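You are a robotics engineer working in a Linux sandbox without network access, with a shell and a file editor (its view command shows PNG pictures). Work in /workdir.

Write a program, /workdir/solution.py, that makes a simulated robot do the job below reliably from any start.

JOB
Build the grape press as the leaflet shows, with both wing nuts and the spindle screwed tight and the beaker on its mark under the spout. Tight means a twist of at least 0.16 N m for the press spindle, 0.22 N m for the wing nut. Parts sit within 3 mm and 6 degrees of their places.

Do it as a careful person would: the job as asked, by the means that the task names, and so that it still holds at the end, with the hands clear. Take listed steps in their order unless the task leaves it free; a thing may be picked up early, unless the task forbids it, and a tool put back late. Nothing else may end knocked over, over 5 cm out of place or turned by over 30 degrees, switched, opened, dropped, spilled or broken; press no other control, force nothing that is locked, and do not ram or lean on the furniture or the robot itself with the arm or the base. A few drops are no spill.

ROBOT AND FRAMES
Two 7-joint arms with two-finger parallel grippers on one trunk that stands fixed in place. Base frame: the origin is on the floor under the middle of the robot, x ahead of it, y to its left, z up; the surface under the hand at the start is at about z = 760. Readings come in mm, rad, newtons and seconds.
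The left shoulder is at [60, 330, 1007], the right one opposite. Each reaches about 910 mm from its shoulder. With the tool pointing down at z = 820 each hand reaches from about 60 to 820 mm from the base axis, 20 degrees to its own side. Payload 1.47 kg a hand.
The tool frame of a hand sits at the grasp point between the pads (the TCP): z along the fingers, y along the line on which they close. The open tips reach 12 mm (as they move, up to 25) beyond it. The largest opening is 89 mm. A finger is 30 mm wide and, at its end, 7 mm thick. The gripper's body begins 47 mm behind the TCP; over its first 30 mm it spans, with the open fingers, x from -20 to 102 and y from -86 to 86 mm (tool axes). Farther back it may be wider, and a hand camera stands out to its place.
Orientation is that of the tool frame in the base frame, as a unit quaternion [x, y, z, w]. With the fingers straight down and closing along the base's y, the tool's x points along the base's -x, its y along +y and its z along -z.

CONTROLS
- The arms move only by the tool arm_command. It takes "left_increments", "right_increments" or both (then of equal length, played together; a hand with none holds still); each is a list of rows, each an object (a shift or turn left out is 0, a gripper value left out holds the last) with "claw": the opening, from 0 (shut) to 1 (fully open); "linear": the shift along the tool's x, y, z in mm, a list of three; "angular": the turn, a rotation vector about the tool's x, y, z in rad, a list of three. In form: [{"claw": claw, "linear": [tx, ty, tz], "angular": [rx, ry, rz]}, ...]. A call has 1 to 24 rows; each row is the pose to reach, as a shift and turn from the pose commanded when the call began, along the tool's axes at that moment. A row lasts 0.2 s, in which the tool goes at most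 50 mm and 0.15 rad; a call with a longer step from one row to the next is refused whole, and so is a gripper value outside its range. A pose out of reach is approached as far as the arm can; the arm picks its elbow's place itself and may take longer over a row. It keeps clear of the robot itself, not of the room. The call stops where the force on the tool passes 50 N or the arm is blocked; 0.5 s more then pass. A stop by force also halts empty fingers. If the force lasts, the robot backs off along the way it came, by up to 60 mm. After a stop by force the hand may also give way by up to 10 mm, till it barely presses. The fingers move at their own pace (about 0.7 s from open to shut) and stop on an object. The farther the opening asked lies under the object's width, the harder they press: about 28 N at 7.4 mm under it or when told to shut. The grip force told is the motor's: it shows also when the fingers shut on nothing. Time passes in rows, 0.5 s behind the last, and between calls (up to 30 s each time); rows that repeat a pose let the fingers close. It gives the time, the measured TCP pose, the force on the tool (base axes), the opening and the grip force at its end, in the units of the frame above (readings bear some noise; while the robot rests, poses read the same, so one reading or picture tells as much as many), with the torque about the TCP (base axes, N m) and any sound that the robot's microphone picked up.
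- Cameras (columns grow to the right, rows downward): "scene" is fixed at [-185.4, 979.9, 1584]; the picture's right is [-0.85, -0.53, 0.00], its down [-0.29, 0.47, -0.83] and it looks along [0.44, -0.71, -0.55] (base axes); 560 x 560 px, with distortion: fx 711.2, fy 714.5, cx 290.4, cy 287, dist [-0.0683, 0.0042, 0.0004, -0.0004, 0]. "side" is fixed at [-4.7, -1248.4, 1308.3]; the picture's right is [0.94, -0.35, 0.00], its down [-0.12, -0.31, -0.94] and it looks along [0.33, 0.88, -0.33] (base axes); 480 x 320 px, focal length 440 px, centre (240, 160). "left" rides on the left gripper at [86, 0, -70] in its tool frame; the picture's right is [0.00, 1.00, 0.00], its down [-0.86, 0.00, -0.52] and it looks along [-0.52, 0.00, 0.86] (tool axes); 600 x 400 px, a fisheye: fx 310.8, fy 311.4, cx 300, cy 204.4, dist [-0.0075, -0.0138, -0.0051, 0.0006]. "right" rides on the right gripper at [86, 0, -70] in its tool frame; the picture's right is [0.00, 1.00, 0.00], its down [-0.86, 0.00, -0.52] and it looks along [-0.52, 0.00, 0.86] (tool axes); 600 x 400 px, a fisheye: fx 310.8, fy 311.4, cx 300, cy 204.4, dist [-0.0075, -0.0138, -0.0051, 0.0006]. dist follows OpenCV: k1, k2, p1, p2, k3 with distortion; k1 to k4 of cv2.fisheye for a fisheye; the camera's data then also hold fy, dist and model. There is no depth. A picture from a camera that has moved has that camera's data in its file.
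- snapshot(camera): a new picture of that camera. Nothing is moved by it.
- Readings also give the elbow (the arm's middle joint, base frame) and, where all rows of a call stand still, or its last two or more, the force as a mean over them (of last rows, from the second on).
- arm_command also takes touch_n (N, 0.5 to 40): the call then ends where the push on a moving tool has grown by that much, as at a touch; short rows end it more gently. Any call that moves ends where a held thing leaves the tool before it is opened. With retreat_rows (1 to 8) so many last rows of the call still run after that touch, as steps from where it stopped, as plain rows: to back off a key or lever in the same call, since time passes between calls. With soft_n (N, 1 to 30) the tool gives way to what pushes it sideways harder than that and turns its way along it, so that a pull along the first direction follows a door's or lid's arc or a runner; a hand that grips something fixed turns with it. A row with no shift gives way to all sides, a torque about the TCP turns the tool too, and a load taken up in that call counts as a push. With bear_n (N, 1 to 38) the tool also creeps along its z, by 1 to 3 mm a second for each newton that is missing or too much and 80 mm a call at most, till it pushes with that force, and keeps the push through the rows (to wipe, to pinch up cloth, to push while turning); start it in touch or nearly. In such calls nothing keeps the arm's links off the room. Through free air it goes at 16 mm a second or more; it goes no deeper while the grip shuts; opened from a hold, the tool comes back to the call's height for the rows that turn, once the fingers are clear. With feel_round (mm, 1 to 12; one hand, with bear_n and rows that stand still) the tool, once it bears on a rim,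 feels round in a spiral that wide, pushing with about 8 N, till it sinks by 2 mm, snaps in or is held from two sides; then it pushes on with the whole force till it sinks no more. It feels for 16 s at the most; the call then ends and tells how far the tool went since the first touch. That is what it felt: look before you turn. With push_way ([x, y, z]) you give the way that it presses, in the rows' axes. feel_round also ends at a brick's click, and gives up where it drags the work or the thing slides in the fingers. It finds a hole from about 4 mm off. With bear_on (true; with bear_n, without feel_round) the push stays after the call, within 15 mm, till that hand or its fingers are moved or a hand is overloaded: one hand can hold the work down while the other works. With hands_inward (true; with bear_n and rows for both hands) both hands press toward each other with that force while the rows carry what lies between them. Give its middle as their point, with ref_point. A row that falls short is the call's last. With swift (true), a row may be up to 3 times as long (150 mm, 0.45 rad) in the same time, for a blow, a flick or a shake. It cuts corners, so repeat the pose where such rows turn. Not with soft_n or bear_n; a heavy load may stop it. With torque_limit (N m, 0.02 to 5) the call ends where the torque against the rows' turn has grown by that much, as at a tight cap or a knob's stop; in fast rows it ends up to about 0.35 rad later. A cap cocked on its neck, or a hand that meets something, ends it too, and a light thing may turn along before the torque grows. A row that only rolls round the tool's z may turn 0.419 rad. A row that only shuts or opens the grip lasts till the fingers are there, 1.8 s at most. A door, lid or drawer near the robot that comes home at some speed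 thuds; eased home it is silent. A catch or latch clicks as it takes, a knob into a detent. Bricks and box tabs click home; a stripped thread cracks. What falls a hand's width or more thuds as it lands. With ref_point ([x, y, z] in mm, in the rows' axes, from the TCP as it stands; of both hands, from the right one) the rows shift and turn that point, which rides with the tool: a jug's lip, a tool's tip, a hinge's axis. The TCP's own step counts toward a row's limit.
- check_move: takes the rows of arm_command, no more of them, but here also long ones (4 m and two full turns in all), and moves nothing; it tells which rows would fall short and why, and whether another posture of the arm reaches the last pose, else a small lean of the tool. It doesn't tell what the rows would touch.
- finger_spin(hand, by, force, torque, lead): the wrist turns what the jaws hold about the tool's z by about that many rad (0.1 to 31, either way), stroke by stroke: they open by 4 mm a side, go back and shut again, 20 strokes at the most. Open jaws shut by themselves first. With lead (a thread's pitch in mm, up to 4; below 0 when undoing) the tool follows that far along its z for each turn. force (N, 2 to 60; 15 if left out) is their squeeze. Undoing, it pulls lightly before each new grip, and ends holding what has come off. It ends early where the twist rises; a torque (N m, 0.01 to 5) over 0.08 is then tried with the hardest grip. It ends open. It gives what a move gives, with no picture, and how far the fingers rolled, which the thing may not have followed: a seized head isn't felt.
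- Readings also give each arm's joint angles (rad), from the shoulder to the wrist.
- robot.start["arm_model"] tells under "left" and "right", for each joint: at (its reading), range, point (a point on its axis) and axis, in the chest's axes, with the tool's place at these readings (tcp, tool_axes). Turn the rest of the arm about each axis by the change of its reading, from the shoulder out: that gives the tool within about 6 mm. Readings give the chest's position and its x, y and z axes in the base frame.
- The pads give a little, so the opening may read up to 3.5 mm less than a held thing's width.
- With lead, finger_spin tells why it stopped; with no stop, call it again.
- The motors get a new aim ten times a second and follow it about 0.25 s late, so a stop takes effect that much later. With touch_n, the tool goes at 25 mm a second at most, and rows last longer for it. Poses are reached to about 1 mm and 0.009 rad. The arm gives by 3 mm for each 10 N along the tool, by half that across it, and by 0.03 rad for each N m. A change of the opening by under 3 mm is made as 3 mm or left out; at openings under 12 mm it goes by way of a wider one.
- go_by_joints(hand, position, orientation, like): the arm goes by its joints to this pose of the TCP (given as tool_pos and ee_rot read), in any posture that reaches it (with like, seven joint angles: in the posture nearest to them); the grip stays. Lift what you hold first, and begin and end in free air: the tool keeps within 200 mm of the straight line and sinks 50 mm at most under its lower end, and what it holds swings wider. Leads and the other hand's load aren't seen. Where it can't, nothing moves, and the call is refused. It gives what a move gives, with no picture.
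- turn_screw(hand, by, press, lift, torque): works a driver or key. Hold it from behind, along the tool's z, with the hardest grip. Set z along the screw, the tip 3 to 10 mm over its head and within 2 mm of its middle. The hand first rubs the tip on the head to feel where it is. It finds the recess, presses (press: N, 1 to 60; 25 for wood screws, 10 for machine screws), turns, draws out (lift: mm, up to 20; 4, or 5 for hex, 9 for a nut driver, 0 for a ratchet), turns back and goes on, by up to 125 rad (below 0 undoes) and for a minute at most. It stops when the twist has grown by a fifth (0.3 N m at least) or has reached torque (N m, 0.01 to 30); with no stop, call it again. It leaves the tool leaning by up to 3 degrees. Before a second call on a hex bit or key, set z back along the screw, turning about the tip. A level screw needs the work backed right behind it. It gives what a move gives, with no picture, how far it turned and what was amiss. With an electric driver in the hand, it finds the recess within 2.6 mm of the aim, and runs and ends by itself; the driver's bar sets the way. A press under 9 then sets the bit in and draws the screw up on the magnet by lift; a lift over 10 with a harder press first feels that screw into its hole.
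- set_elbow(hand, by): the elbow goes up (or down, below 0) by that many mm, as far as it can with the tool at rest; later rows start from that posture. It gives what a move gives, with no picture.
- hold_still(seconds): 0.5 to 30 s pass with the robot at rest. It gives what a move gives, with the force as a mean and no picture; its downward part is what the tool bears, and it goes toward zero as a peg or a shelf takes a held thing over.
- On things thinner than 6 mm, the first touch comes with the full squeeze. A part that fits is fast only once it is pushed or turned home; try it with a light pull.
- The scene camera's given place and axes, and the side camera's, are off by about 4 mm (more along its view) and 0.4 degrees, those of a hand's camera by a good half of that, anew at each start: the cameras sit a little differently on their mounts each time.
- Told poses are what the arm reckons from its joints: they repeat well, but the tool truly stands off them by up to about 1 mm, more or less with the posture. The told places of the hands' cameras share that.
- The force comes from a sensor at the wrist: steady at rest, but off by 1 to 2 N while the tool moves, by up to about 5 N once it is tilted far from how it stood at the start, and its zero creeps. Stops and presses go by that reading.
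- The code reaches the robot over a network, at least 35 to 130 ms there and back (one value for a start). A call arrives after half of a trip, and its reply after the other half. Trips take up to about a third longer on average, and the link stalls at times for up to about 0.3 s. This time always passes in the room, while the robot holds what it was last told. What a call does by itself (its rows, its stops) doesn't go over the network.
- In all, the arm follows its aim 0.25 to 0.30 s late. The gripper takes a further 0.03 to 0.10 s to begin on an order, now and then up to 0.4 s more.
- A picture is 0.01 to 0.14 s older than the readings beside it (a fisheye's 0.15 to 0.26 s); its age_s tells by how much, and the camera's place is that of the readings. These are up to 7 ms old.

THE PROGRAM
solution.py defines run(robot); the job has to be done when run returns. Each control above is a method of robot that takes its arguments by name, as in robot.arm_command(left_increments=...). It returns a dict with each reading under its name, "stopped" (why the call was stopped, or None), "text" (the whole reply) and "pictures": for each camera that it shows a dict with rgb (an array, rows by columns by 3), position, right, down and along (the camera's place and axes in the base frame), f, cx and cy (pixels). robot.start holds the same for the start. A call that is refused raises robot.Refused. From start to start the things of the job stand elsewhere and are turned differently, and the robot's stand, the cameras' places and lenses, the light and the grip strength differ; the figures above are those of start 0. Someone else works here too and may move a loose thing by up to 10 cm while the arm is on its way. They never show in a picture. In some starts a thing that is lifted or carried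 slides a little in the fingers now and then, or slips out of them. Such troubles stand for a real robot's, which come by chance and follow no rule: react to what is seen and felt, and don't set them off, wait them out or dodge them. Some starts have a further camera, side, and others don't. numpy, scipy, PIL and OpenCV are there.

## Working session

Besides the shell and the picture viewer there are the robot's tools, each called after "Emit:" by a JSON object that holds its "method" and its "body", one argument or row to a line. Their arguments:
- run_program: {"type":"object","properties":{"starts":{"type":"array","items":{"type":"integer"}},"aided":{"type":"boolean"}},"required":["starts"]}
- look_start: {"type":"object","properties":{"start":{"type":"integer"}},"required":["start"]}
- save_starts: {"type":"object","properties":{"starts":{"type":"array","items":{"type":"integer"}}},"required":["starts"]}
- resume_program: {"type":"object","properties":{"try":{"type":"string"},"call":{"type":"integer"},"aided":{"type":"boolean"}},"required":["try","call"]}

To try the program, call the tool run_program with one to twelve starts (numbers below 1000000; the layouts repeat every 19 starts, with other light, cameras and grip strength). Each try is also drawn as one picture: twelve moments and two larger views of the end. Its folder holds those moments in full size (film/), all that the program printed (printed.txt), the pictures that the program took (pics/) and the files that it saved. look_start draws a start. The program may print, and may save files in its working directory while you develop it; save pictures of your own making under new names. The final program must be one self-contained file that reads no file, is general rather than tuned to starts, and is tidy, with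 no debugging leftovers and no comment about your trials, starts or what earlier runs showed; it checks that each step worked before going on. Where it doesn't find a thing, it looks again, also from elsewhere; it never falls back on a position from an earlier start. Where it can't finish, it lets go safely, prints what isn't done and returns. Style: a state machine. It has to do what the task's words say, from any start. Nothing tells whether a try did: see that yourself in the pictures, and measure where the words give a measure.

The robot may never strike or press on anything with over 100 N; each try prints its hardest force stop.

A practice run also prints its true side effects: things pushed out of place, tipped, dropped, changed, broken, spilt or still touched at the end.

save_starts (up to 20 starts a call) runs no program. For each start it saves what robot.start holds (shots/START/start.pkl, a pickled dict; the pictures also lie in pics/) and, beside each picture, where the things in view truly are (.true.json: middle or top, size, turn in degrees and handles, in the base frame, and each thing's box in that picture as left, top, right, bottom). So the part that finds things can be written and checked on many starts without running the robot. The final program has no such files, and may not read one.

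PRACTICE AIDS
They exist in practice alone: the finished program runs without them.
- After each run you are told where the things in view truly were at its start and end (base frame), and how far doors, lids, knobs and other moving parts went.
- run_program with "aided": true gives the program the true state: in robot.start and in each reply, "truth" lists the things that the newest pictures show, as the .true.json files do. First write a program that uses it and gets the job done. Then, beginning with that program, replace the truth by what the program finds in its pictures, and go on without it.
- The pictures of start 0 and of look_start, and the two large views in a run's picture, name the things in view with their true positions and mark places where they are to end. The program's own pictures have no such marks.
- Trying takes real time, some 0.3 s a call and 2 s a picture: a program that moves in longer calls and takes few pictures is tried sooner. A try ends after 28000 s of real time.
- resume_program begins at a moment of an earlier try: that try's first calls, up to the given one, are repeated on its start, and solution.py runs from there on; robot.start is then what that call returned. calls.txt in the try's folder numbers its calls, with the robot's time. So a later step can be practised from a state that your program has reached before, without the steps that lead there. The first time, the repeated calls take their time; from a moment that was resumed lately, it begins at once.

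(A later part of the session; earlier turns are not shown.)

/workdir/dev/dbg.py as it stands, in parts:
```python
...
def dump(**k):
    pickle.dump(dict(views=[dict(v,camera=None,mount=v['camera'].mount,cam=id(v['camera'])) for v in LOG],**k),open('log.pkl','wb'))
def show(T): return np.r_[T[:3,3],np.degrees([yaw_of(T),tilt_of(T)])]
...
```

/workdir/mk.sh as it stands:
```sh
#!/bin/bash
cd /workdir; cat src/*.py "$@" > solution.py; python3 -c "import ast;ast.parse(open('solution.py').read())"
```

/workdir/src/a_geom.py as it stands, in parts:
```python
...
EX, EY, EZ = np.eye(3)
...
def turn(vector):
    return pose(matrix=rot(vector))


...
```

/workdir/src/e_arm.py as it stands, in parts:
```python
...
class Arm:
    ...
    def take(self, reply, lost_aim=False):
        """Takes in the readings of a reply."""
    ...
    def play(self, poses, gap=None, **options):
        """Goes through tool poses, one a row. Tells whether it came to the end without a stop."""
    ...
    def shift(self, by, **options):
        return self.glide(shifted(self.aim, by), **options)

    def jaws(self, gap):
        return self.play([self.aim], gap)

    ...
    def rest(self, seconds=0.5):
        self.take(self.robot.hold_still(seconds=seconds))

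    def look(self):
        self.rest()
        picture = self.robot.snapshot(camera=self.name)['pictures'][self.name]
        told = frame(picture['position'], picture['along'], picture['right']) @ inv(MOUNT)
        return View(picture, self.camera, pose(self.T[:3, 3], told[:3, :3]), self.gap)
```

```bash
cd /workdir && cat src/d_reach.py src/e_arm.py dev/dbg.py dev/t.py dev/x4.py
```

```text
# ---------------------------------------------------------------- reach and room

class Chain:
    """The joints of one arm."""

    def __init__(self, model, chest):
        self.at = np.array(model['at'], float)
        self.low, self.high = np.array(model['range'], float).T
        self.points, self.axes = apply(chest, model['point']), unit(np.array(model['axis']) @ chest[:3, :3].T)
        self.tool = chest @ frame(model['tcp'], model['tool_axes'][2], model['tool_axes'][0])
        self.shoulder = self.points[0]
        self.twists = np.zeros((7, 4, 4))
        self.twists[:, :3, :3] = np.cross(np.eye(3), self.axes[:, None])
        self.twists[:, :3, 3] = np.cross(self.points, self.axes)
        self.squares = self.twists @ self.twists

    def links(self, q):
        change = (q - self.at)[:, None, None]
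        out = np.eye(4) + np.sin(change) * self.twists + (1 - np.cos(change)) * self.squares
        for i in range(1, 7):
            out[i] = out[i - 1] @ out[i]
        return out

    def joints(self, links):
        return np.einsum('nij,nj->ni', links[:, :3, :3], self.points) + links[:, :3, 3]

    def pose(self, q):
        return self.links(q)[6] @ self.tool

    def solve(self, T, q, stiff=1.0, rounds=40):
        """The joint angles nearest to q for a tool pose; stiff holds the upper arm's roll back."""
        ease = np.array([1, 1, 1 / stiff, 1, 1, 1, 1])
        for _ in range(rounds):
            links = self.links(q)
            now = links[6] @ self.tool
            error = np.concatenate([(T[:3, 3] - now[:3, 3]) / 300, rotvec(T @ inv(now))])
            if np.abs(error).max() < 1e-3:
                return q
            axes = np.einsum('nij,nj->ni', links[:, :3, :3], self.axes)
            J = np.hstack([np.cross(axes, now[:3, 3] - self.joints(links)) / 300, axes]).T
            change = ease * (J.T @ np.linalg.solve((J * ease) @ J.T + 1e-3 * np.eye(6), error))
            q = q + change * min(1, 0.5 / np.abs(change).max())
        return None

    def strain(self, q):
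        """0 for an easy posture, over 1 for one too near a joint's end, a stretched arm or a straight wrist."""
        room = np.minimum(q - self.low, self.high - q).min()
        _, upper, _, elbow, wrist, *_ = self.joints(self.links(q))
        stretch = np.linalg.norm(wrist - upper) / (np.linalg.norm(elbow - upper) + np.linalg.norm(wrist - elbow))
        return max(0, (0.5 - room) / 0.36, (stretch - 0.93) / 0.058, (0.6 - abs(q[5])) / 0.4)

    def postures(self, T):
        """The elbow-up postures that reach a tool pose, the easiest first."""
        wrist = T[:3, 3] - 247 * T[:3, 2] - self.shoulder
        if np.linalg.norm(wrist) > 730:
            return []
        found = []
        for roll, bend in ((0, 1.3), (1.2, 0.9), (-1.2, 0.9), (0, -0.7)):
            q = np.array([math.atan2(wrist[1], wrist[0]) * self.axes[0, 2], 0, 0, 1.4, roll, bend, 0])
            q = self.solve(T, q, stiff=40)
            if q is not None:
                q[[0, 2, 4, 6]] = wrap(q[[0, 2, 4, 6]])
                if self.strain(q) < 1 and abs(q[2]) < 0.8 and abs(q[4]) < 2.4:
                    found.append(q)
                    if q[5] > 0.6 and abs(q[4]) < 1.2:
                        break
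        return sorted(found, key=lambda q: self.strain(q) + 0.3 * abs(q[4]))

    def follow(self, poses, q):
        """The postures along a row of tool poses, or None if the arm can't follow them at ease."""
        path = []
        for T in poses:
            after = self.solve(T, q, rounds=15)
            if after is None or self.strain(after) > 1:
                return None
            path.append(q := after)
        return path

    def balls(self, q):
        """Balls (centre, radius) round the arm from the shoulder to the wrist."""
        _, shoulder, _, elbow, wrist, _, flange = self.joints(links := self.links(q))
        side = links[5, :3, :3] @ self.axes[5]
        runs = ((shoulder, elbow, 75, 5), (elbow, wrist, 72, 6), (wrist - 25 * side, wrist + 25 * side, 58, 2),
                (wrist, flange - 90 * links[6, :3, :3] @ self.tool[:3, 2], 55, 3))
        return np.vstack([np.column_stack([np.linspace(a, b, n), np.full(n, r)]) for a, b, r, n in runs])


def skin(solid, step, radius=0.0):
    """Balls spread over the surface of a convex solid."""
    points = []
    for corners in solid.corners[ConvexHull(solid.corners).simplices]:
        n = math.ceil(2 * np.linalg.norm(corners - np.roll(corners, 1, 0), axis=1).max() / step)
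        shares = grid(range(n + 1), range(n + 1))
        shares = shares[shares.sum(1) <= n] / n
        points.append(corners[0] + shares @ (corners[1:] - corners[0]))
    points = np.vstack([solid.corners, *points])
    points = points[np.unique(np.floor(points / step), axis=0, return_index=True)[1]]
    return np.column_stack([points, np.full(len(points), radius)])


@functools.cache
def hand_balls(gap, fine):
    """The gripper and its camera in the tool's frame, in groups of balls; the fingers come first."""
    tip, fingers, knuckles = finger_tip(gap), [], []
    for s in (-1, 1):
        side = [(0, 0), (7, 0), (13.5, -26), (13.5, -44), (0, -44)]
        finger = Solid([(x, s * (gap / 2 + y), tip + z) for x in (-15, 15) for y, z in side])
        fingers.append(skin(finger, 3.5 if fine else 14))
        side = [(0, tip - 42), (17, tip - 42), (44, -47), (52, -90), (-10, -90)]
        knuckles.append(Solid([(x, s * (gap / 2 + y), z) for x in (-19, 19) for y, z in side]))
    body = [Solid([(x * w, y, z) for x in (-1, 1) for y in (-53, 53) for w, z in ((25, -48), (38, -110), (38, -160))]),
            block(-58, -32, -25, 25, -122, -82), block(74, 112, -14, 14, -102, -66),
            block(37, 88, -14, 14, -130, -90), drum(46, -260, -160, n=8)]
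    if not fine:
        return [np.vstack(fingers + [skin(s, 22, 6) for s in knuckles + body])]
    return fingers + [skin(s, 7, 3) for s in knuckles] + [skin(s, 9, 5) for s in body]


def placed(balls, T):
    return np.column_stack([apply(T, balls[:, :3]), balls[:, 3]])


class Room:
    """Solids to keep clear of."""

    def __init__(self, solids):
        self.solids = list(solids)
        self.low = np.array([s.corners.min(0) for s in self.solids])
        self.high = np.array([s.corners.max(0) for s in self.solids])

    def clearance(self, balls, enough):
        """The least distance of some balls from the solids, exact up to enough."""
        points, reach = balls[:, :3], balls[:, 3:] + enough
        near = ((self.low < (points + reach).max(0)) & (self.high > (points - reach).min(0))).all(1)
        for k in np.nonzero(near)[0]:
            close = ((points + reach > self.low[k]) & (points - reach < self.high[k])).all(1)
            if close.any():
                enough = min(enough, (self.solids[k].distance(points[close]) - balls[close, 3]).min())
        return enough

    def hand_clearance(self, T, gap, enough=8.0):
        for balls in hand_balls(round(gap), True):
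            if enough > 0:
                enough = self.clearance(placed(balls, T), enough)
        return enough


# ---------------------------------------------------------------- moving

OPEN = 89.0


class Trouble(Exception):
    """A step did not work; the state machine decides what to do about it."""


class Dropped(Trouble):
    """The held part has left the fingers."""


def downward(position, heading, pitch=0.0):
    """A tool pose with the camera on the side of a heading; pitch tips the fingers away from that side."""
    return flat(*position, heading) @ turn(EX * math.pi) @ turn(-EY * pitch)


class Arm:
    def __init__(self, robot, name):
        self.robot, self.name = robot, name
        chest = pose(robot.start['chest position'], np.array(robot.start['chest axes']).T)
        self.chain = Chain(robot.start['arm_model'][name], chest)
        self.camera = Camera()
        self.take(robot.start, True)

    def take(self, reply, lost_aim=False):
        """Takes in the readings of a reply."""
        def get(key):
            return np.array(reply[f'{self.name}_{key}'], float)
        self.T = pose(get('tool_pos'), Rotation.from_quat(get('ee_rot')).as_matrix())
        self.q, self.force, self.moment = get('joint angles'), get('force'), get('moment')
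        self.gap, self.stopped, self.text = float(get('finger_gap')), reply['stopped'], reply['text']
        if lost_aim or apart(self.T, self.aim)[0] > 8:
            self.aim = self.T
        return reply

    def play(self, poses, gap=None, **options):
        """Goes through tool poses, one a row. Tells whether it came to the end without a stop."""
        for first in range(0, len(poses), 24):
            rows, back, way = [], inv(self.aim), [self.aim, *poses[first:first + 24]]
            for T in way[1:]:
                rows.append({'linear': (back @ T)[:3, 3].tolist(), 'angular': rotvec(back @ T).tolist()})
                if gap is not None:
                    rows[-1]['claw'] = min(1.0, max(0.0, gap / OPEN))
            reply = self.robot.arm_command(**{f'{self.name}_increments': rows}, **options)
            self.aim = way[-1]
            self.take(reply, 'bear_n' in options or 'soft_n' in options)
            if self.stopped:
                self.aim = self.nearest_on(way)
                return False
        return True

    def nearest_on(self, way):
        """Where the commanded pose lies after a stop: on the way, as far along as the tool got."""
        def off(T):
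            far, angle = apart(T, self.T)
            return far + 60 * angle
        rows = sorted(zip(way, way[1:]), key=lambda ends: off(ends[0]) + off(ends[1]) - apart(*ends)[0])
        best = min((between(*ends, share) for ends in rows[:2] for share in np.linspace(0, 1, 31)), key=off)
        return best if off(best) < 5 else self.T

    def glide(self, *targets, gap=None, pace=30.0, rest=0, **options):
        """Goes along straight lines, pace mm a row."""
        poses, start = [], self.aim
        for T in targets:
            far, angle = apart(start, T)
            n = math.ceil(max(far / pace, angle / min(0.12, pace / 150), 1e-6))
            poses += [between(start, T, (i + 1) / n) for i in range(n)]
            start = T
        return self.play(poses + [start] * rest, gap, **options)

    def shift(self, by, **options):
        return self.glide(shifted(self.aim, by), **options)

    def jaws(self, gap):
        return self.play([self.aim], gap)

    def swing(self, q, T=None):
        """Goes by the joints to a posture."""
        T = self.chain.pose(q) if T is None else T
        reply = self.robot.go_by_joints(hand=self.name, position=T[:3, 3].tolist(), like=q.tolist(),
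                                        orientation=Rotation.from_matrix(T[:3, :3]).as_quat().tolist())
        self.aim = T
        self.take(reply)

    def rest(self, seconds=0.5):
        self.take(self.robot.hold_still(seconds=seconds))

    def look(self):
        self.rest()
        picture = self.robot.snapshot(camera=self.name)['pictures'][self.name]
        told = frame(picture['position'], picture['along'], picture['right']) @ inv(MOUNT)
        return View(picture, self.camera, pose(self.T[:3, 3], told[:3, :3]), self.gap)


# ---- DEBUG
import pickle, time
np.set_printoptions(suppress=True,precision=2,linewidth=200)
LOG=[]
_look=Arm.look
_vinit=View.__init__
def _vi(self,picture,camera,tool,gap):
    _vinit(self,picture,camera,tool,gap); self.n=len(LOG); LOG.append(dict(picture=picture,tool=tool,gap=gap,camera=camera))
View.__init__=_vi
def dump(**k):
    pickle.dump(dict(views=[dict(v,camera=None,mount=v['camera'].mount,cam=id(v['camera'])) for v in LOG],**k),open('log.pkl','wb'))
def show(T): return np.r_[T[:3,3],np.degrees([yaw_of(T),tilt_of(T)])]
def diff(A,B): return np.r_[A[:3,3]-B[:3,3],np.degrees(rotvec(A@inv(B)))]
def eye_pose(point,dist,heading,slant):
    T=downward((0,0,0),heading,slant-0.543); c=T@MOUNT
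    return shifted(T,np.array(point)-c[:3,2]*dist-c[:3,3])
def go(a,T):
    qs=a.chain.postures(T)
    if not qs: print('no posture',show(T)); return False
    t=a.robot_time if hasattr(a,'robot_time') else 0
    a.swing(qs[0],T); return True
import glob,pickle,sys,time
sys.path.insert(0,'/workdir/dev')
import os
for _f in sorted(glob.glob('/workdir/src/*.py')): exec(compile(open(_f).read(),_f,'exec'))
np.set_printoptions(suppress=True,precision=2,linewidth=200)
def save(path,rgb): cv2.imwrite(path,cv2.cvtColor(np.ascontiguousarray(rgb),cv2.COLOR_RGB2BGR))
def survey(s,told=False):
    f=glob.glob(f'/workdir/runs/00[67]_start{s}/e.pkl')[0]
    L=pickle.load(open(f,'rb')); cams={'l':Camera(),'r':Camera()}; V={}
    for tag,p,tp,tR,gap in L[2:-1]:
        tool=pose(tp,tR)
        if told: tool=frame(p['position'],p['along'],p['right'])@inv(MOUNT)
        V[tag]=View(p,cams['l' if tag[0] in 'ls' else 'r'],tool,gap)
    return V,cams,L[-1][1]
def overlay(view,items,size=400,pad=12,gamma=0.75,dots=True,text=None,box=None):
    pts=[]
    for shape,T in items:
        rows=shape.seen_from(apply(inv(T),view.pose[:3,3])); pts.append(view.project(apply(T,rows[:,:3])))
    uv=np.vstack(pts) if pts else np.zeros((0,2))
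    if box is None:
        lo=np.clip(uv.min(0)-pad,0,[560,360]); hi=np.clip(uv.max(0)+pad,40,[600,400])
    else: lo,hi=np.array(box[:2],float),np.array(box[2:],float)
    s=size/max(hi-lo); mid=(lo+hi)/2
    A=np.array([[s,0,size/2-s*mid[0]],[0,s,size/2-s*mid[1]]])
    im=cv2.warpAffine((255*(view.rgb/255.)**gamma).astype(np.uint8),A,(size,size),flags=cv2.INTER_CUBIC)
    if dots:
        for u in uv@A[:,:2].T+A[:,2]: cv2.circle(im,tuple(int(x) for x in np.round(u*8)),7,(0,255,255),-1,cv2.LINE_AA,3)
    if text: cv2.putText(im,text,(4,16),0,0.5,(255,255,255),1,cv2.LINE_AA)
    return im
def sheet(ims,cols,path='/workdir/pics/a.png'):
    ims=list(ims)
    while len(ims)%cols: ims.append(ims[0]*0)
    save(path,np.vstack([np.hstack(ims[i:i+cols]) for i in range(0,len(ims),cols)]))
def show(T): return np.r_[T[:3,3],np.degrees([yaw_of(T),tilt_of(T)])]
def loadlog(run):
    D=pickle.load(open(glob.glob(f'/workdir/runs/{run}*/log.pkl')[0],'rb')); cams={}; V=[]
    for v in D['views']:
        c=cams.setdefault(v['cam'],Camera()); c.mount=v['mount']; V.append(View(v['picture'],c,v['tool'],v['gap']))
    return V,D
def diff(A,B): return np.r_[A[:3,3]-B[:3,3],np.degrees(rotvec(A@inv(B)))]
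from scipy.optimize import least_squares
def pfit(build,par,free,sets,reaches=(4,3,2,2,1.5),blockers=None,fitpose=True):
    """sets: list of [T, views]; shape parameters shared"""
    par=dict(par)
    for reach in reaches:
        sh=build(par); E=sh.edges
        J=np.array([(build(dict(par,**{k:par[k]+1e-3})).edges[:,:3]-E[:,:3])/1e-3 for k in free]).reshape(len(free),len(E),3)
        A=[];b=[];w=[]; n=len(free)+6*len(sets)
        for j,(T,views) in enumerate(sets):
            for v in views:
                eye=apply(inv(T),v.pose[:3,3]); idx=np.nonzero(sh.facing(eye))[0]
                for s in sh.solids: idx=idx[~s.hides(E[idx,:3],eye)]
                idx=idx[v.shows(apply(T,E[idx,:3]),blockers[j] if blockers else ())]
                if not len(idx): continue
                P=apply(T,E[idx,:3]); W=E[idx,3:6]@T[:3,:3].T; uv=v.project(P); al=unit(v.project(P+W)-uv)
                off,cl=v.nearest_edges(uv,al,reach); N=np.cross(unit(P-v.pose[:3,3]),W); ln=np.linalg.norm(N,axis=1); N=unit(N)
                N=N*((v.project(P+N)-uv)*al[:,::-1]*(-1,1)).sum(1)[:,None]
                r=np.zeros((len(P),n)); r[:,:len(free)]=np.einsum('knj,nj->nk',J[:,idx]@T[:3,:3].T,N)
                if fitpose: r[:,len(free)+6*j:len(free)+6*j+6]=np.hstack([N,np.cross(P-T[:3,3],N)/20])
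                A.append(r);b.append(off);w.append(cl*ln)
        A=np.vstack(A);b=np.concatenate(b);w=np.concatenate(w);x=np.zeros(n)
        for i in range(5):
            t=w/(1+((A@x-b)/(0.15+reach/5))**2); x=np.linalg.solve(A.T@(A*t[:,None])+np.eye(n)*1.0,A.T@(b*t))
        for k,d in zip(free,x): par[k]+=d
        for j,s in enumerate(sets): s[0]=nudged(s[0],x[len(free)+6*j:len(free)+6*j+6]*[1,1,1,.05,.05,.05],s[0][:3,3])
    print({k:round(float(par[k]),2) for k in free},'med',np.median(np.abs(A@x-b)[w>0.2]).round(2))
    return par
def calib(s):
    V,cams,tr=survey(s,True); b=[t for t in tr if t['name']=='grape press base'][0]
    a=math.radians(b['yaw']+90); T0=flat(b['centre'][0]+30*math.cos(a),b['centre'][1]+30*math.sin(a),0,a)
    f=Fit(PRESS.shape,T0,[V[k] for k in('p0','p1','p2','r0','r1')],(5,5,.5,1e-3,1e-3,.1),camera=cams['r']).run(5,4,3,2,2,1.5)
    g=Fit(PRESS.shape,f.T,[V[k] for k in('l0','l1','s0','s1')],(1,1,.3,1e-3,1e-3,.003),camera=cams['l']).run(6,5,4,3,2,2,1.5)
    return V,f.T,tr
np.set_printoptions(legacy='1.25')
def run(robot):
    try: body(robot)
    finally: dump()
def say(a,tag):
    print(tag,a.text.split('\n')[0],show(a.T)[2:4],'F',a.force,'M',a.moment,'gap',a.gap,[l[:200] for l in a.text.split('\n') if not l.startswith(('left_','right_','chest','time'))and 'allow a turn' not in l])
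def body(robot):
    R=Arm(robot,'right')
    R.take(robot.finger_spin(hand='right',by=12,force=20,lead=1.25),True); say(R,'spin'); print(R.q[6])
    R.look()
    R.jaws(0); say(R,'shut')
    for k in range(14):
        R.jaws(50); R.play([R.aim@turn(-EZ*math.pi*(i+1)/8) for i in range(8)]) if R.q[6]>-0.5 else 0; R.jaws(0)
        ok=R.play([R.aim@pose((0,0,0.625*(i+1)/24))@turn(EZ*math.pi*(i+1)/24) for i in range(24)],torque_limit=0.1); say(R,'stroke')
        if not ok: break
    for k in range(8):
        R.play([R.aim@turn(EZ*0.02*(i+1)) for i in range(3)],torque_limit=0.2); R.rest(); say(R,'step')
        if abs(R.moment[2])>0.5: break
    R.jaws(50); R.shift([0,0,60]); R.look()
    R.glide(downward((480,-380,1050),0),downward((480,-400,900),0),downward((480,-400,830),0))
    for g in (0.1,10,20,30,40,50,60,75,89):
        R.jaws(g); R.glide(downward((500,-440,770+finger_tip(g)+4),0)); R.shift([0,0,-12],pace=1.5,touch_n=4); print(g,R.gap,round(R.T[2,3]-770,1),finger_tip(R.gap),R.force[2]); R.shift([0,0,15])
```

```bash
cd /workdir && cat dev/x3.py && tail -40 runs/012_start15/calls.txt | cut -c1-200 && cat runs/012_start15/printed.txt | cut -c1-330 | tail -50 && ls runs runs/012_start15
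```

```text
def run(robot):
    try: body(robot)
    finally: dump()
def calibrate(a,T0,heads):
    vs=[]
    for h,sl in heads:
        go(a,eye_pose(apply(T0,(0,0,820)),290,h,sl)); vs.append(a.look())
    f=Fit(press_shape(4),T0,vs,(5,5,0.7,1e-3,1e-3,.1),camera=a.camera).run(5,4,3,2,2,1.5)
    print('press',show(f.T),f.match,diff(a.camera.mount,MOUNT)); return f.T
def say(a,tag):
    print(tag,show(a.T),'F',a.force,'M',a.moment,'gap',a.gap,[l for l in a.text.split('\n') if not l.startswith(('left_','right_','chest','time'))and 'allow a turn' not in l])
def body(robot):
    L,R=Arm(robot,'left'),Arm(robot,'right')
    tr={t['name']:t for t in robot.start['truth']}; b=tr['grape press base']
    a=math.radians(b['yaw']+90); T0=flat(b['centre'][0]+30*math.cos(a),b['centre'][1]+30*math.sin(a),0,a)
    go(L,downward((300,520,1120),0))
    P=calibrate(R,T0,[(2.6,0.55),(1.0,0.3),(-0.4,0.15),(-1.6,0.5)])
    Y=flat(*tr['press yoke']['centre'][:2],770,math.radians(tr['press yoke']['yaw']+90))
    go(R,downward((430,0,1060),math.pi/2)); R.glide(downward((*Y[:2,3]+[0,-60],920),math.pi/2),gap=50); v=R.look()
    f=Fit(YOKE.shape,Y,[v],(3,3,.3,.003,.003,.1)).run(6,4,3,2,2); Y=f.T; print('yoke',show(Y),f.match)
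    G=downward((0,0,3+24),math.pi/2)
    R.glide(Y@pose((0,0,60))@G,Y@G,pace=15); R.jaws(0); say(R,'grip'); R.shift([0,0,110]); v=R.look()
    f=Fit(YOKE.shape,R.T@inv(G),[v],(1,2,2,.02,.02,.02)).run(4,3,2,2); H=inv(R.T)@f.T; print('inhand',diff(H,inv(G)),f.match)
    goal=P@pose((0,0,SHOULDER))
    R.glide(downward((430,50,1040),math.pi/2),goal@pose((0,0,70))@inv(H),goal@pose((0,0,36))@inv(H)); v=R.look()
    f=Fit(YOKE.shape,R.T@H,[v],(1,1,1,.02,.02,.02)).run(4,3,2,2); H2=inv(R.T)@f.T; print('inhand',diff(H2,H),f.match); H=H2
    for dx,dy in [(0,0),(1,0),(-1,0),(2,0),(-2,0),(0,1),(0,-1),(0,2),(0,-2),(0,0)]:
        R.glide(goal@pose((dx,dy,35))@inv(H),rest=1); f0=R.force; a=inv(goal)@R.T@H
        R.shift([0,0,-40],pace=4,touch_n=8); b=inv(goal)@R.T@H
        print((dx,dy),'from',show(a),'to',show(b),'F',R.force-f0)
        if (dx,dy)!=(0,0) or not R.stopped or b[2,3]>3 or 'once' not in locals(): R.shift([0,0,35-b[2,3]],pace=8); once=1
    R.jaws(50); R.shift([0,0,80]); R.look()
    c=np.array([P[0,3]-80,P[1,3]-400,780]); vs=[]
    for h in (-1.57,0):
        go(R,eye_pose(c,230,h,0.35)); vs.append(R.look())
    fs=[spot(NUT,vs,h,NUT.usual,half=9,tries=2)[0] for h in hints(NUT,vs,grid(c[0]+span(120,5),c[1]+span(70,5),[778]),6)]
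    print([(show(f.T),f.match) for f in fs])
    N=max([f for f in fs if tilt_of(f.T)<0.2],key=lambda f:f.evidence).T; N=flat(*N[:3,3],yaw_of(N))
    if abs(wrap(yaw_of(N)+math.pi/2))>math.pi/2: N=N@turn(EZ*math.pi)
    G=downward((0,0,6+23),math.pi/2)
    go(R,N@pose((0,0,150))@G); R.glide(N@pose((0,0,40))@G,gap=54); v=R.look()
    f=Fit(NUT.shape,N,vs+[v],(2,2,1,.003,.003,.1)).run(3,2,2); N=f.T
    R.glide(N@G,pace=15); R.jaws(0); say(R,'nut'); R.shift([0,0,250]); v=R.look()
    f=Fit(NUT.shape,R.T@inv(G),[v],(1,1,1,.05,.05,.05)).run(5,3,2,2); H=inv(R.T)@f.T; print('inhand',diff(H,inv(G)),f.match)
    H=inv(G)
    goal=flat(*apply(P,(0,-100,ROD_TOP)),0)
    go(R,goal@pose((0,0,50))@G); R.glide(goal@pose((0,0,4))@G); R.look()
    for dx,dy in [(0,0),(1.5,0),(-1.5,0),(0,1.5),(0,-1.5),(0,0)]:
        R.glide(goal@pose((dx,dy,3))@inv(H),rest=1); f0=R.force; a=inv(goal)@R.T@H
        R.shift([0,0,-15],pace=2,touch_n=5); b=inv(goal)@R.T@H
        print((dx,dy),'from',show(a),'to',show(b),'F',R.force-f0); say(R,'')
        R.shift([0,0,3-b[2,3]],pace=4)
    R.shift([0,0,-15],pace=2,touch_n=5); R.look(); print('J7',R.q[6])
    for k in range(4):
        R.play([R.aim@turn(EZ*0.2*(i+1)) for i in range(4)],bear_n=4,torque_limit=0.3); say(R,'turn'); print(show(inv(goal)@R.T@H),R.q[6])
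    R.look()
158 303.9 s arm_command
159 305.0 s hold_still
160 305.0 s snapshot
161 309.6 s arm_command
162 310.8 s arm_command
163 312.0 s arm_command
164 313.8 s arm_command
165 314.6 s arm_command
166 315.6 s arm_command
167 316.4 s arm_command
168 317.9 s arm_command
169 318.7 s arm_command
170 320.1 s arm_command
171 320.9 s arm_command
172 322.6 s arm_command
173 323.4 s arm_command
174 324.4 s arm_command
175 325.2 s arm_command
176 326.8 s arm_command
177 327.6 s arm_command
178 328.6 s arm_command
179 329.4 s arm_command
180 330.9 s arm_command
181 331.7 s arm_command
182 332.7 s arm_command
183 333.5 s arm_command
184 335.1 s arm_command
185 335.9 s arm_command
186 336.9 s arm_command
187 337.7 s arm_command
188 339.3 s arm_command
189 340.1 s arm_command
190 341.1 s arm_command
191 341.9 s arm_command
192 343.5 s arm_command
193 344.3 s arm_command
194 345.3 s arm_command
195 346.1 s arm_command
196 347.6 s arm_command
197 348.4 s arm_command
spin time: 191.8 [983.   -60.67] F [-0.2 -0.3 -0.2] M [ 0.04 -0.03  0.  ] gap 58.0 ['fingers rolled: 12.008', 'strokes: 5']
1.274
shut time: 194.2 [983.2  -60.67] F [-0.4 -0.3  0.2] M [ 0.03 -0.05  0.  ] gap 39.5 []
stroke time: 206.3 [982.7  -60.26] F [-0.9  2.6 -0.2] M [ 0.07 -0.06  0.04] gap 39.5 []
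stroke time: 217.9 [981.9  -60.41] F [-2.   2.4  0.1] M [ 0.03 -0.1   0.04] gap 39.5 []
stroke time: 228.8 [981.3  -60.16] F [-1.6  2.3 -0.1] M [ 0.06 -0.04  0.04] gap 39.5 []
stroke time: 241.3 [980.8 -60.1] F [-1.9  2.2 -0.1] M [ 0.11 -0.05  0.02] gap 39.5 []
stroke time: 253.6 [980.1  -60.41] F [-4.   1.6 -0.3] M [ 0.17 -0.29  0.04] gap 39.5 []
stroke time: 264.9 [979.7  -60.16] F [-4.8  2.2  0.9] M [ 0.05 -0.07  0.03] gap 39.5 []
stroke time: 276.8 [979.3  -60.41] F [-2.6  1.7  0.8] M [ 0.03 -0.06  0.03] gap 39.5 []
stroke time: 283.3 [979.1   85.06] F [-0.6  0.2 -0.3] M [ 0.02 -0.06 -0.08] gap 39.5 ['stopped in row 6 (right hand): the torque grew by the amount asked; the commanded pose is now the measured one']
step time: 285.9 [979.1   81.81] F [-0.3 -0.2 -0.2] M [ 0.03 -0.04  0.06] gap 39.5 []
step time: 288.2 [979.1   78.39] F [-0.4 -0.3 -0.2] M [ 0.05 -0.04  0.07] gap 39.5 []
step time: 290.9 [979.    75.05] F [-0.5 -0.3 -0.2] M [ 0.04 -0.06  0.09] gap 39.5 []
step time: 293.5 [979.    71.61] F [-0.1 -0.2 -0.4] M [ 0.01 -0.02  0.13] gap 39.5 []
step time: 295.8 [979.    70.05] F [-1.1 -0.2 -0.1] M [-0.04 -0.3  -0.06] gap 39.5 []
step time: 297.8 [979.    69.64] F [0.2 0.  0. ] M [ 0.   -0.11 -0.08] gap 39.5 []
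step time: 299.8 [979.    69.38] F [-1.6 -0.3  0.5] M [-0.03 -0.24 -0.06] gap 39.5 []
step time: 301.9 [979.    69.07] F [ 0.1 -0.2 -0.1] M [0.06 0.12 0.02] gap 39.5 []
0.1 0.0 23.4 24.3 0.1
10 10.0 24.5 24.3 0.1
20 20.0 24.4 24.3 0.1
30 30.0 24.1 23.65 0.1
40 40.0 23.3 23.0 0.1
50 50.0 22.1 21.5 0.3
60 60.0 20.2 20.0 0.0
75 75.2 17.6 16.23142857142857 1.3
89 88.8 13.3 11.56857142857143 0.6
runs:
002_start0
003_start0
004_start0
005_start0
006_start1
006_start10
006_start11
006_start12
006_start2
006_start3
006_start4
006_start5
006_start6
006_start7
006_start8
006_start9
007_start0
007_start13
007_start14
007_start15
007_start16
007_start17
007_start18
008_start0
009_start0
010_start0
011_start15
012_start15

runs/012_start15:
calls.txt
film
film.png
log.pkl
pics
printed.txt
solution.py
```

View /workdir/start0/pics/000_scene.png

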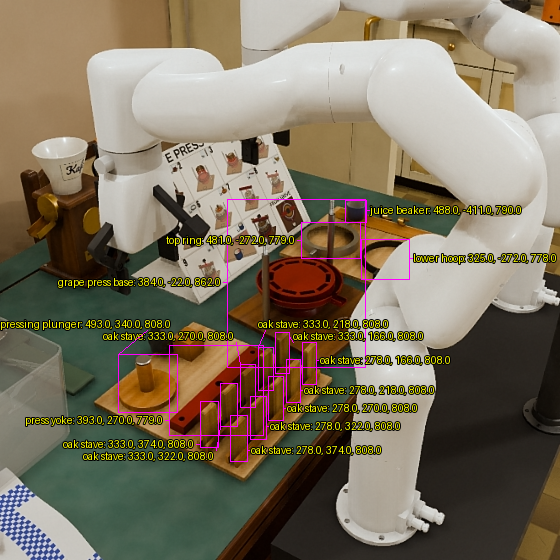

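```bash
cd /workdir && sed -n 130,160p runs/012_start15/calls.txt | cut -c1-100 && cat > dev/x5.py <<'EOF'
np.set_printoptions(legacy='1.25')
def run(robot):
    try: body(robot)
    finally: dump()
def say(a,tag):
    print(tag,a.text.split('\n')[0],show(a.T)[2:4],'F',a.force,'M',a.moment,'gap',a.gap,[l[:200] for l in a.text.split('\n') if not l.startswith(('left_','right_','chest','time'))and 'allow a turn' not in l])
def body(robot):
    R=Arm(robot,'right'); say(R,'start')
    for k in range(30):
        R.play([R.aim@turn(EZ*0.02)]*3); say(R,'step')
        if abs(R.moment[2])>0.45: break
    for k in range(14):
        R.play([R.aim@turn(-EZ*0.01)]*3); say(R,'back')
    R.take(robot.finger_spin(hand='right',by=3,force=20,lead=1.25,torque=0.35),True); say(R,'spin'); print(R.q[6])
    R.jaws(0); say(R,'shut')
    for k in range(8):
        R.play([R.aim@turn(-EZ*0.01)]*3); say(R,'back')
EOF
./mk.sh dev/dbg.py dev/x5.py
```

```text
130 256.8 s arm_command
131 258.3 s arm_command
132 264.9 s arm_command
133 266.4 s arm_command
134 268.6 s arm_command
135 269.8 s arm_command
136 276.8 s arm_command
137 277.8 s arm_command
138 280.0 s arm_command
139 281.5 s arm_command
140 283.3 s arm_command
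141 284.9 s arm_command
142 285.9 s hold_still
143 287.2 s arm_command
144 288.2 s hold_still
145 289.8 s arm_command
146 290.9 s hold_still
147 292.5 s arm_command
148 293.5 s hold_still
149 294.7 s arm_command
150 295.8 s hold_still
151 296.8 s arm_command
152 297.8 s hold_still
153 298.8 s arm_command
154 299.8 s hold_still
155 300.9 s arm_command
156 301.9 s hold_still
157 302.9 s arm_command
158 303.9 s arm_command
159 305.0 s hold_still
160 305.0 s snapshot
```

Emit:
{"method": "resume_program", "body": {
  "try": "012_start15",
  "call": 142
}}

```text
start 15: the program ran to its end; ended at 368 s after 54 calls; force stops 0; side effects: gp nut1 is still touched; picture: runs/013_start15/film.png
truly, at the start (base frame, mm): grape press base middle [523.0, -123.0, 862.0], turned -82.0 degrees; oak stave middle [378.0, 274.0, 808.0], turned -90.0 degrees; oak stave middle [378.0, 222.0, 808.0], turned -90.0 degrees; oak stave middle [378.0, 170.0, 808.0], turned -90.0 degrees; oak stave middle [378.0, 118.0, 808.0], turned -90.0 degrees; oak stave middle [378.0, 66.0, 808.0], turned -90.0 degrees; oak stave middle [433.0, 274.0, 808.0], turned -90.0 degrees; oak stave middle [433.0, 222.0, 808.0], turned -90.0 degrees; oak stave middle [433.0, 170.0, 808.0], turned -90.0 degrees; oak stave middle [433.0, 118.0, 808.0], turned -90.0 degrees; oak stave middle [433.0, 66.0, 808.0], turned -90.0 degrees; pressing plunger middle [597.0, 271.0, 808.0], turned -94.0 degrees; press yoke middle [493.0, 170.0, 779.0], turned -90.0 degrees; lower hoop middle [425.0, -372.0, 778.0], turned -90.0 degrees; top ring middle [581.0, -372.0, 779.0], turned -90.0 degrees; juice beaker middle [539.0, -563.0, 783.0], turned 99.0 degrees
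truly, at the end (base frame, mm): grape press base middle [523.0, -123.0, 862.0], turned -82.0 degrees; oak stave middle [378.0, 274.0, 808.0], turned -90.0 degrees; oak stave middle [378.0, 222.0, 808.0], turned -90.0 degrees; oak stave middle [378.0, 170.0, 808.0], turned -90.0 degrees; oak stave middle [378.0, 118.0, 808.0], turned -90.0 degrees; oak stave middle [378.0, 66.0, 808.0], turned -90.0 degrees; oak stave middle [433.0, 274.0, 808.0], turned -90.0 degrees; oak stave middle [433.0, 222.0, 808.0], turned -90.0 degrees; oak stave middle [433.0, 170.0, 808.0], turned -90.0 degrees; oak stave middle [433.0, 118.0, 808.0], turned -90.0 degrees; oak stave middle [433.0, 66.0, 808.0], turned -90.0 degrees; pressing plunger middle [597.0, 271.0, 808.0], turned -94.0 degrees; press yoke middle [553.0, -120.0, 941.0], turned -82.0 degrees; lower hoop middle [425.0, -372.0, 778.0], turned -90.0 degrees; top ring middle [581.0, -372.0, 779.0], turned -90.0 degrees; juice beaker middle [539.0, -563.0, 783.0], turned 99.0 degrees
ap 39.5 []
step time: 318.4 [978.5   50.82] F [-2.2 -0.1  0.4] M [ 0.05 -0.01  0.16] gap 39.2 []
step time: 319.6 [978.5   50.06] F [-3.   0.9  0.1] M [ 0.   -0.05  0.15] gap 39.2 []
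step time: 320.8 [978.5   48.67] F [-2.5  1.1  0.1] M [0.09 0.05 0.12] gap 39.2 []
step time: 322.0 [978.5   47.29] F [-3.1  1.   0. ] M [0.04 0.   0.06] gap 38.8 []
back time: 323.2 [978.4   47.39] F [-1.2  1.6 -0.3] M [ 0.02 -0.11 -0.23] gap 38.8 []
back time: 324.4 [978.4   47.65] F [-1.6  1.9 -0.2] M [ 0.09  0.07 -0.27] gap 38.8 []
back time: 325.6 [978.4   48.26] F [-1.8  1.9 -0.3] M [ 0.02 -0.11 -0.25] gap 38.8 []
back time: 326.8 [978.4   49.03] F [-3.5  1.7  0.4] M [ 0.09 -0.02 -0.15] gap 38.8 []
back time: 328.0 [978.4  49.7] F [ 1.   0.9 -0.2] M [ 0.08 -0.02 -0.3 ] gap 38.8 []
back time: 329.2 [978.4   50.42] F [-4.7  1.4  0.9] M [-0.06 -0.11 -0.1 ] gap 38.8 []
back time: 330.4 [978.4   50.67] F [ 0.9  0.8 -0.3] M [ 0.13  0.15 -0.18] gap 38.8 []
back time: 331.6 [978.4   51.44] F [-0.6  0.1  0.3] M [ 0.11  0.19 -0.16] gap 38.8 []
back time: 332.8 [978.3  51.8] F [-1.9  0.2  1. ] M [ 0.02  0.08 -0.08] gap 38.8 []
back time: 334.8 [978.4   52.72] F [-1.4  0.  -0.2] M [ 0.02  0.09 -0.05] gap 38.8 []
back time: 336.0 [978.4   52.88] F [ 1.1  0.2 -0.2] M [ 0.11  0.17 -0.16] gap 38.8 []
back time: 337.2 [978.4   53.75] F [ 0.3  0.2 -0.2] M [ 0.   -0.09 -0.12] gap 38.8 []
back time: 338.4 [978.4   54.11] F [ 0.5  0.2 -0.3] M [ 0.04  0.02 -0.15] gap 38.8 []
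back time: 339.7 [978.4   54.93] F [-0.3  0.  -0.4] M [ 0.   -0.07 -0.1 ] gap 38.8 []
spin time: 357.0 [981.  -28.6] F [ 0.  -0.1 -0.5] M [0. 0. 0.] gap 57.2 ['fingers rolled: 2.304', 'strokes: 3', 'stopped: the twist at the wrist rose to the torque asked for']
0.731
shut time: 358.2 [981.  -28.6] F [ 0.8  0.  -0.4] M [-0.02 -0.02  0.01] gap 16.0 []
back time: 359.4 [981.   -28.49] F [-0.3 -0.5  0.1] M [-0.03  0.12  0.02] gap 15.5 []
back time: 360.6 [981.   -27.77] F [ 0.4  0.1 -0.2] M [-0.05  0.05 -0.13] gap 15.5 []
back time: 361.8 [981.   -27.41] F [ 1.3  0.2 -0.4] M [-0.07  0.02 -0.13] gap 15.5 []
back time: 363.0 [981.1  -26.96] F [0.1 0.2 0. ] M [ 0.05  0.05 -0.12] gap 16.0 []
back time: 364.2 [981.1  -26.46] F [ 0.5  0.4 -0.3] M [-0.2  -0.06 -0.29] gap 16.0 []
back time: 365.4 [981.1  -25.88] F [ 0.6  0.  -0.3] M [-0.03  0.11 -0.4 ] gap 16.0 []
back time: 366.6 [981.1  -25.54] F [ 0.6  0.3 -0.5] M [-0.17  0.01 -0.46] gap 16.0 []
back time: 367.8 [981.1  -25.07] F [ 0.2  0.6 -0.2] M [-0.13  0.06 -0.29] gap 16.0 []
```

```bash
cd /workdir && cut -c1-130 runs/013_start15/printed.txt | head -34
```

```text
start time: 285.9 [979.    81.81] F [-0.3 -0.2 -0.2] M [ 0.03 -0.04  0.06] gap 39.5 []
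step time: 287.1 [979.    80.67] F [-0.3 -0.2 -0.2] M [ 0.03 -0.03  0.09] gap 39.5 []
step time: 288.4 [979.    79.45] F [-0.4 -0.1 -0.3] M [ 0.02 -0.06  0.1 ] gap 39.5 []
step time: 289.6 [979.    78.56] F [-0.3  0.  -0.3] M [ 0.   -0.05  0.09] gap 39.5 []
step time: 290.8 [978.9   77.25] F [-0.5 -0.2 -0.2] M [ 0.02 -0.06  0.12] gap 39.5 []
step time: 292.0 [978.9   76.19] F [-0.4 -0.2 -0.1] M [ 0.02 -0.06  0.13] gap 39.5 []
step time: 293.2 [978.9   74.89] F [-0.4 -0.1 -0.3] M [ 0.   -0.04  0.13] gap 39.5 []
step time: 294.4 [978.9   73.99] F [-0.5 -0.3 -0.3] M [ 0.03 -0.08  0.18] gap 39.5 []
step time: 295.6 [978.9   72.76] F [-0.2 -0.2 -0.2] M [ 0.02 -0.02  0.15] gap 39.5 []
step time: 296.8 [978.9   71.77] F [-0.3 -0.3 -0.1] M [ 0.02 -0.04  0.19] gap 39.5 []
step time: 298.0 [978.9   70.46] F [-0.7 -0.3 -0.1] M [-0.03 -0.13  0.2 ] gap 39.5 []
step time: 299.2 [978.9   69.38] F [ 0.1 -0.2 -0.3] M [0.03 0.01 0.22] gap 39.5 []
step time: 300.4 [978.9   68.24] F [-0.5 -0.3 -0.1] M [ 0.   -0.1   0.26] gap 39.5 []
step time: 301.6 [978.9   67.16] F [-1.2 -0.2  0.6] M [ 0.01 -0.04  0.27] gap 39.5 []
step time: 302.8 [978.9   65.92] F [ 0.5 -0.1 -0.2] M [0.06 0.03 0.22] gap 39.5 []
step time: 304.0 [978.9   64.84] F [ 0.6 -0.2 -0.2] M [-0.01 -0.2   0.24] gap 39.5 []
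step time: 305.2 [978.9  63.6] F [-0.1 -0.3  0. ] M [0.1  0.16 0.18] gap 39.5 []
step time: 306.4 [978.8   62.68] F [-1.8 -0.5  1. ] M [ 0.07 -0.01  0.3 ] gap 39.5 []
step time: 307.6 [978.7   61.59] F [ 0.   0.1 -0.1] M [-0.02 -0.11  0.25] gap 39.5 []
step time: 308.8 [978.7   60.51] F [-2.7  0.7  0.1] M [0.02 0.01 0.25] gap 39.5 []
step time: 310.0 [978.7   59.08] F [-1.3 -0.4 -0.3] M [ 0.   -0.1   0.24] gap 39.5 []
step time: 311.2 [978.7  58. ] F [-0.8 -0.2  0.3] M [0.07 0.05 0.19] gap 39.5 []
step time: 312.4 [978.6   56.82] F [ 0.2 -0.2 -0.4] M [0.05 0.04 0.2 ] gap 39.5 []
step time: 313.6 [978.6   55.54] F [ 0.  -0.1 -0.3] M [0.07 0.04 0.17] gap 39.5 []
step time: 314.8 [978.6   54.41] F [-0.8  1.5 -0.1] M [0.1  0.1  0.15] gap 39.5 []
step time: 316.0 [978.5   53.34] F [-1.2 -0.1  0. ] M [0.03 0.01 0.18] gap 39.5 []
step time: 317.2 [978.5   52.11] F [-2.9  0.6  0.2] M [ 0.05 -0.01  0.16] gap 39.5 []
step time: 318.4 [978.5   50.82] F [-2.2 -0.1  0.4] M [ 0.05 -0.01  0.16] gap 39.2 []
step time: 319.6 [978.5   50.06] F [-3.   0.9  0.1] M [ 0.   -0.05  0.15] gap 39.2 []
step time: 320.8 [978.5   48.67] F [-2.5  1.1  0.1] M [0.09 0.05 0.12] gap 39.2 []
step time: 322.0 [978.5   47.29] F [-3.1  1.   0. ] M [0.04 0.   0.06] gap 38.8 []
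back time: 323.2 [978.4   47.39] F [-1.2  1.6 -0.3] M [ 0.02 -0.11 -0.23] gap 38.8 []
back time: 324.4 [978.4   47.65] F [-1.6  1.9 -0.2] M [ 0.09  0.07 -0.27] gap 38.8 []
back time: 325.6 [978.4   48.26] F [-1.8  1.9 -0.3] M [ 0.02 -0.11 -0.25] gap 38.8 []
```

```bash
cd /workdir && tail -12 runs/013_start15/calls.txt && cat > dev/x5.py <<'EOF'
np.set_printoptions(legacy='1.25')
def run(robot):
    try: body(robot)
    finally: dump()
def say(a,tag):
    print(tag,a.text.split('\n')[0],show(a.T)[2:4],'F',a.force,'M',a.moment,'gap',a.gap,[l[:200] for l in a.text.split('\n') if not l.startswith(('left_','right_','chest','time'))and 'allow a turn' not in l])
def body(robot):
    R=Arm(robot,'right'); say(R,'start'); R.look()
    R.jaws(50); R.shift([0,0,-3]); R.jaws(0); say(R,'shut'); R.look()
    for k in range(45):
        R.play([R.aim@turn(EZ*0.03)]*3); say(R,'step')
        if k%4==3: R.rest(1); say(R,'  rest')
        if abs(R.moment[2])>1.6: break
    R.look()
EOF
./mk.sh dev/dbg.py dev/x5.py
```

```text
185 338.4 s arm_command
186 339.7 s arm_command
187 357.0 s finger_spin
188 358.2 s arm_command
189 359.4 s arm_command
190 360.6 s arm_command
191 361.8 s arm_command
192 363.0 s arm_command
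193 364.2 s arm_command
194 365.4 s arm_command
195 366.6 s arm_command
196 367.8 s arm_command
```

Emit:
{"method": "resume_program", "body": {
  "try": "013_start15",
  "call": 187
}}

```text
start 15: the program ran to its end; ended at 435 s after 65 calls; force stops 0; side effects: gp nut1 is still touched; picture: runs/014_start15/film.png
truly, at the start (base frame, mm): grape press base middle [523.0, -123.0, 862.0], turned -82.0 degrees; oak stave middle [378.0, 274.0, 808.0], turned -90.0 degrees; oak stave middle [378.0, 222.0, 808.0], turned -90.0 degrees; oak stave middle [378.0, 170.0, 808.0], turned -90.0 degrees; oak stave middle [378.0, 118.0, 808.0], turned -90.0 degrees; oak stave middle [378.0, 66.0, 808.0], turned -90.0 degrees; oak stave middle [433.0, 274.0, 808.0], turned -90.0 degrees; oak stave middle [433.0, 222.0, 808.0], turned -90.0 degrees; oak stave middle [433.0, 170.0, 808.0], turned -90.0 degrees; oak stave middle [433.0, 118.0, 808.0], turned -90.0 degrees; oak stave middle [433.0, 66.0, 808.0], turned -90.0 degrees; pressing plunger middle [597.0, 271.0, 808.0], turned -94.0 degrees; press yoke middle [493.0, 170.0, 779.0], turned -90.0 degrees; lower hoop middle [425.0, -372.0, 778.0], turned -90.0 degrees; top ring middle [581.0, -372.0, 779.0], turned -90.0 degrees; juice beaker middle [539.0, -563.0, 783.0], turned 99.0 degrees
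truly, at the end (base frame, mm): grape press base middle [522.0, -124.0, 862.0], turned -83.0 degrees; oak stave middle [378.0, 274.0, 808.0], turned -90.0 degrees; oak stave middle [378.0, 222.0, 808.0], turned -90.0 degrees; oak stave middle [378.0, 170.0, 808.0], turned -90.0 degrees; oak stave middle [378.0, 118.0, 808.0], turned -90.0 degrees; oak stave middle [378.0, 66.0, 808.0], turned -90.0 degrees; oak stave middle [433.0, 274.0, 808.0], turned -90.0 degrees; oak stave middle [433.0, 222.0, 808.0], turned -90.0 degrees; oak stave middle [433.0, 170.0, 808.0], turned -90.0 degrees; oak stave middle [433.0, 118.0, 808.0], turned -90.0 degrees; oak stave middle [433.0, 66.0, 808.0], turned -90.0 degrees; pressing plunger middle [597.0, 271.0, 808.0], turned -94.0 degrees; press yoke middle [552.0, -121.0, 941.0], turned -83.0 degrees; lower hoop middle [425.0, -372.0, 778.0], turned -90.0 degrees; top ring middle [581.0, -372.0, 779.0], turned -90.0 degrees; juice beaker middle [539.0, -563.0, 783.0], turned 99.0 degrees
e: 396.5 [978.8  -66.17] F [1.7 1.8 1.3] M [ 0.33 -0.07  0.22] gap 16.0 []
step time: 397.7 [978.9  -67.41] F [1.4 1.9 1.4] M [ 0.16 -0.28  0.39] gap 16.5 []
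step time: 398.9 [978.9  -69.06] F [1.8 1.9 1.6] M [ 0.27 -0.19  0.53] gap 16.8 []
  rest time: 400.5 [978.9  -69.06] F [1.7 2.1 1.5] M [ 0.19 -0.27  0.5 ] gap 16.8 []
step time: 401.7 [978.9  -70.62] F [1.9 1.8 1.6] M [ 0.23 -0.25  0.71] gap 16.8 []
step time: 402.9 [978.9  -72.02] F [3.1 1.5 1.1] M [ 0.09 -0.22  0.77] gap 17.5 []
step time: 404.1 [978.9  -73.49] F [1.8 2.1 1.9] M [ 0.24 -0.18  1.05] gap 17.5 []
step time: 405.3 [979.   -75.21] F [1.7 1.5 1.7] M [ 0.21 -0.24  1.1 ] gap 18.0 []
  rest time: 406.8 [978.9  -75.46] F [2.1 2.1 1.2] M [-0.04 -0.42  0.87] gap 18.0 []
step time: 408.0 [979.   -76.77] F [1.9 1.6 1.8] M [ 0.14 -0.29  1.11] gap 18.5 []
step time: 409.2 [978.9  -78.56] F [2.4 1.9 1.4] M [-0.11 -0.48  1.01] gap 18.5 []
step time: 410.4 [979.   -80.18] F [2.5 1.  2. ] M [ 0.32 -0.11  1.08] gap 18.8 []
step time: 411.6 [978.9  -81.81] F [1.9 1.6 2.1] M [ 0.15 -0.27  1.18] gap 18.8 []
  rest time: 413.2 [978.9  -81.97] F [3.  0.8 1.7] M [ 0.32 -0.1   0.97] gap 18.8 []
step time: 414.4 [978.9 -84. ] F [2.4 1.9 1.7] M [-0.08 -0.44  0.93] gap 19.5 []
step time: 415.6 [978.9  -85.54] F [2.6 1.7 1.5] M [-0.07 -0.43  0.92] gap 20.5 []
step time: 416.8 [978.7  -87.25] F [2.4 1.8 1.7] M [ 0.12 -0.28  0.88] gap 20.8 []
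step time: 418.0 [978.7  -88.87] F [2.8 1.7 1.3] M [-0.04 -0.41  0.9 ] gap 21.5 []
  rest time: 419.5 [978.7  -88.87] F [2.3 2.3 1.6] M [-0.04 -0.4   0.89] gap 21.2 []
step time: 420.7 [978.7  -90.65] F [2.7 3.7 1.2] M [-0.07 -0.46  0.91] gap 21.5 []
step time: 421.9 [978.7  -92.43] F [2.9 3.6 1.4] M [ 0.03 -0.33  0.88] gap 22.5 []
step time: 423.1 [978.6  -94.13] F [2.7 4.3 1.6] M [ 0.16 -0.25  0.96] gap 22.8 []
step time: 424.4 [978.6  -95.68] F [3.2 4.3 1.2] M [-0.07 -0.39  0.9 ] gap 23.5 []
  rest time: 425.9 [978.5  -95.68] F [3.1 4.  1.5] M [ 0.19 -0.21  0.86] gap 23.2 []
step time: 427.1 [978.5  -97.54] F [4.9 5.5 0.8] M [-0.04 -0.38  0.88] gap 23.5 []
step time: 428.3 [978.5  -99.24] F [3.6 6.2 0.9] M [-0.02 -0.35  0.85] gap 24.0 []
step time: 429.5 [ 978.5  -101.03] F [3.7 6.1 0.9] M [ 0.03 -0.32  0.84] gap 24.8 []
step time: 430.7 [ 978.4  -102.91] F [4.2 6.1 0.9] M [ 0.08 -0.32  0.84] gap 25.2 []
  rest time: 432.3 [ 978.4  -102.91] F [4.1 6.2 1. ] M [ 0.22 -0.21  0.84] gap 24.8 []
step time: 433.7 [ 978.3  -104.54] F [3.3 5.7 1.5] M [ 0.19 -0.2   0.86] gap 25.2 []
```

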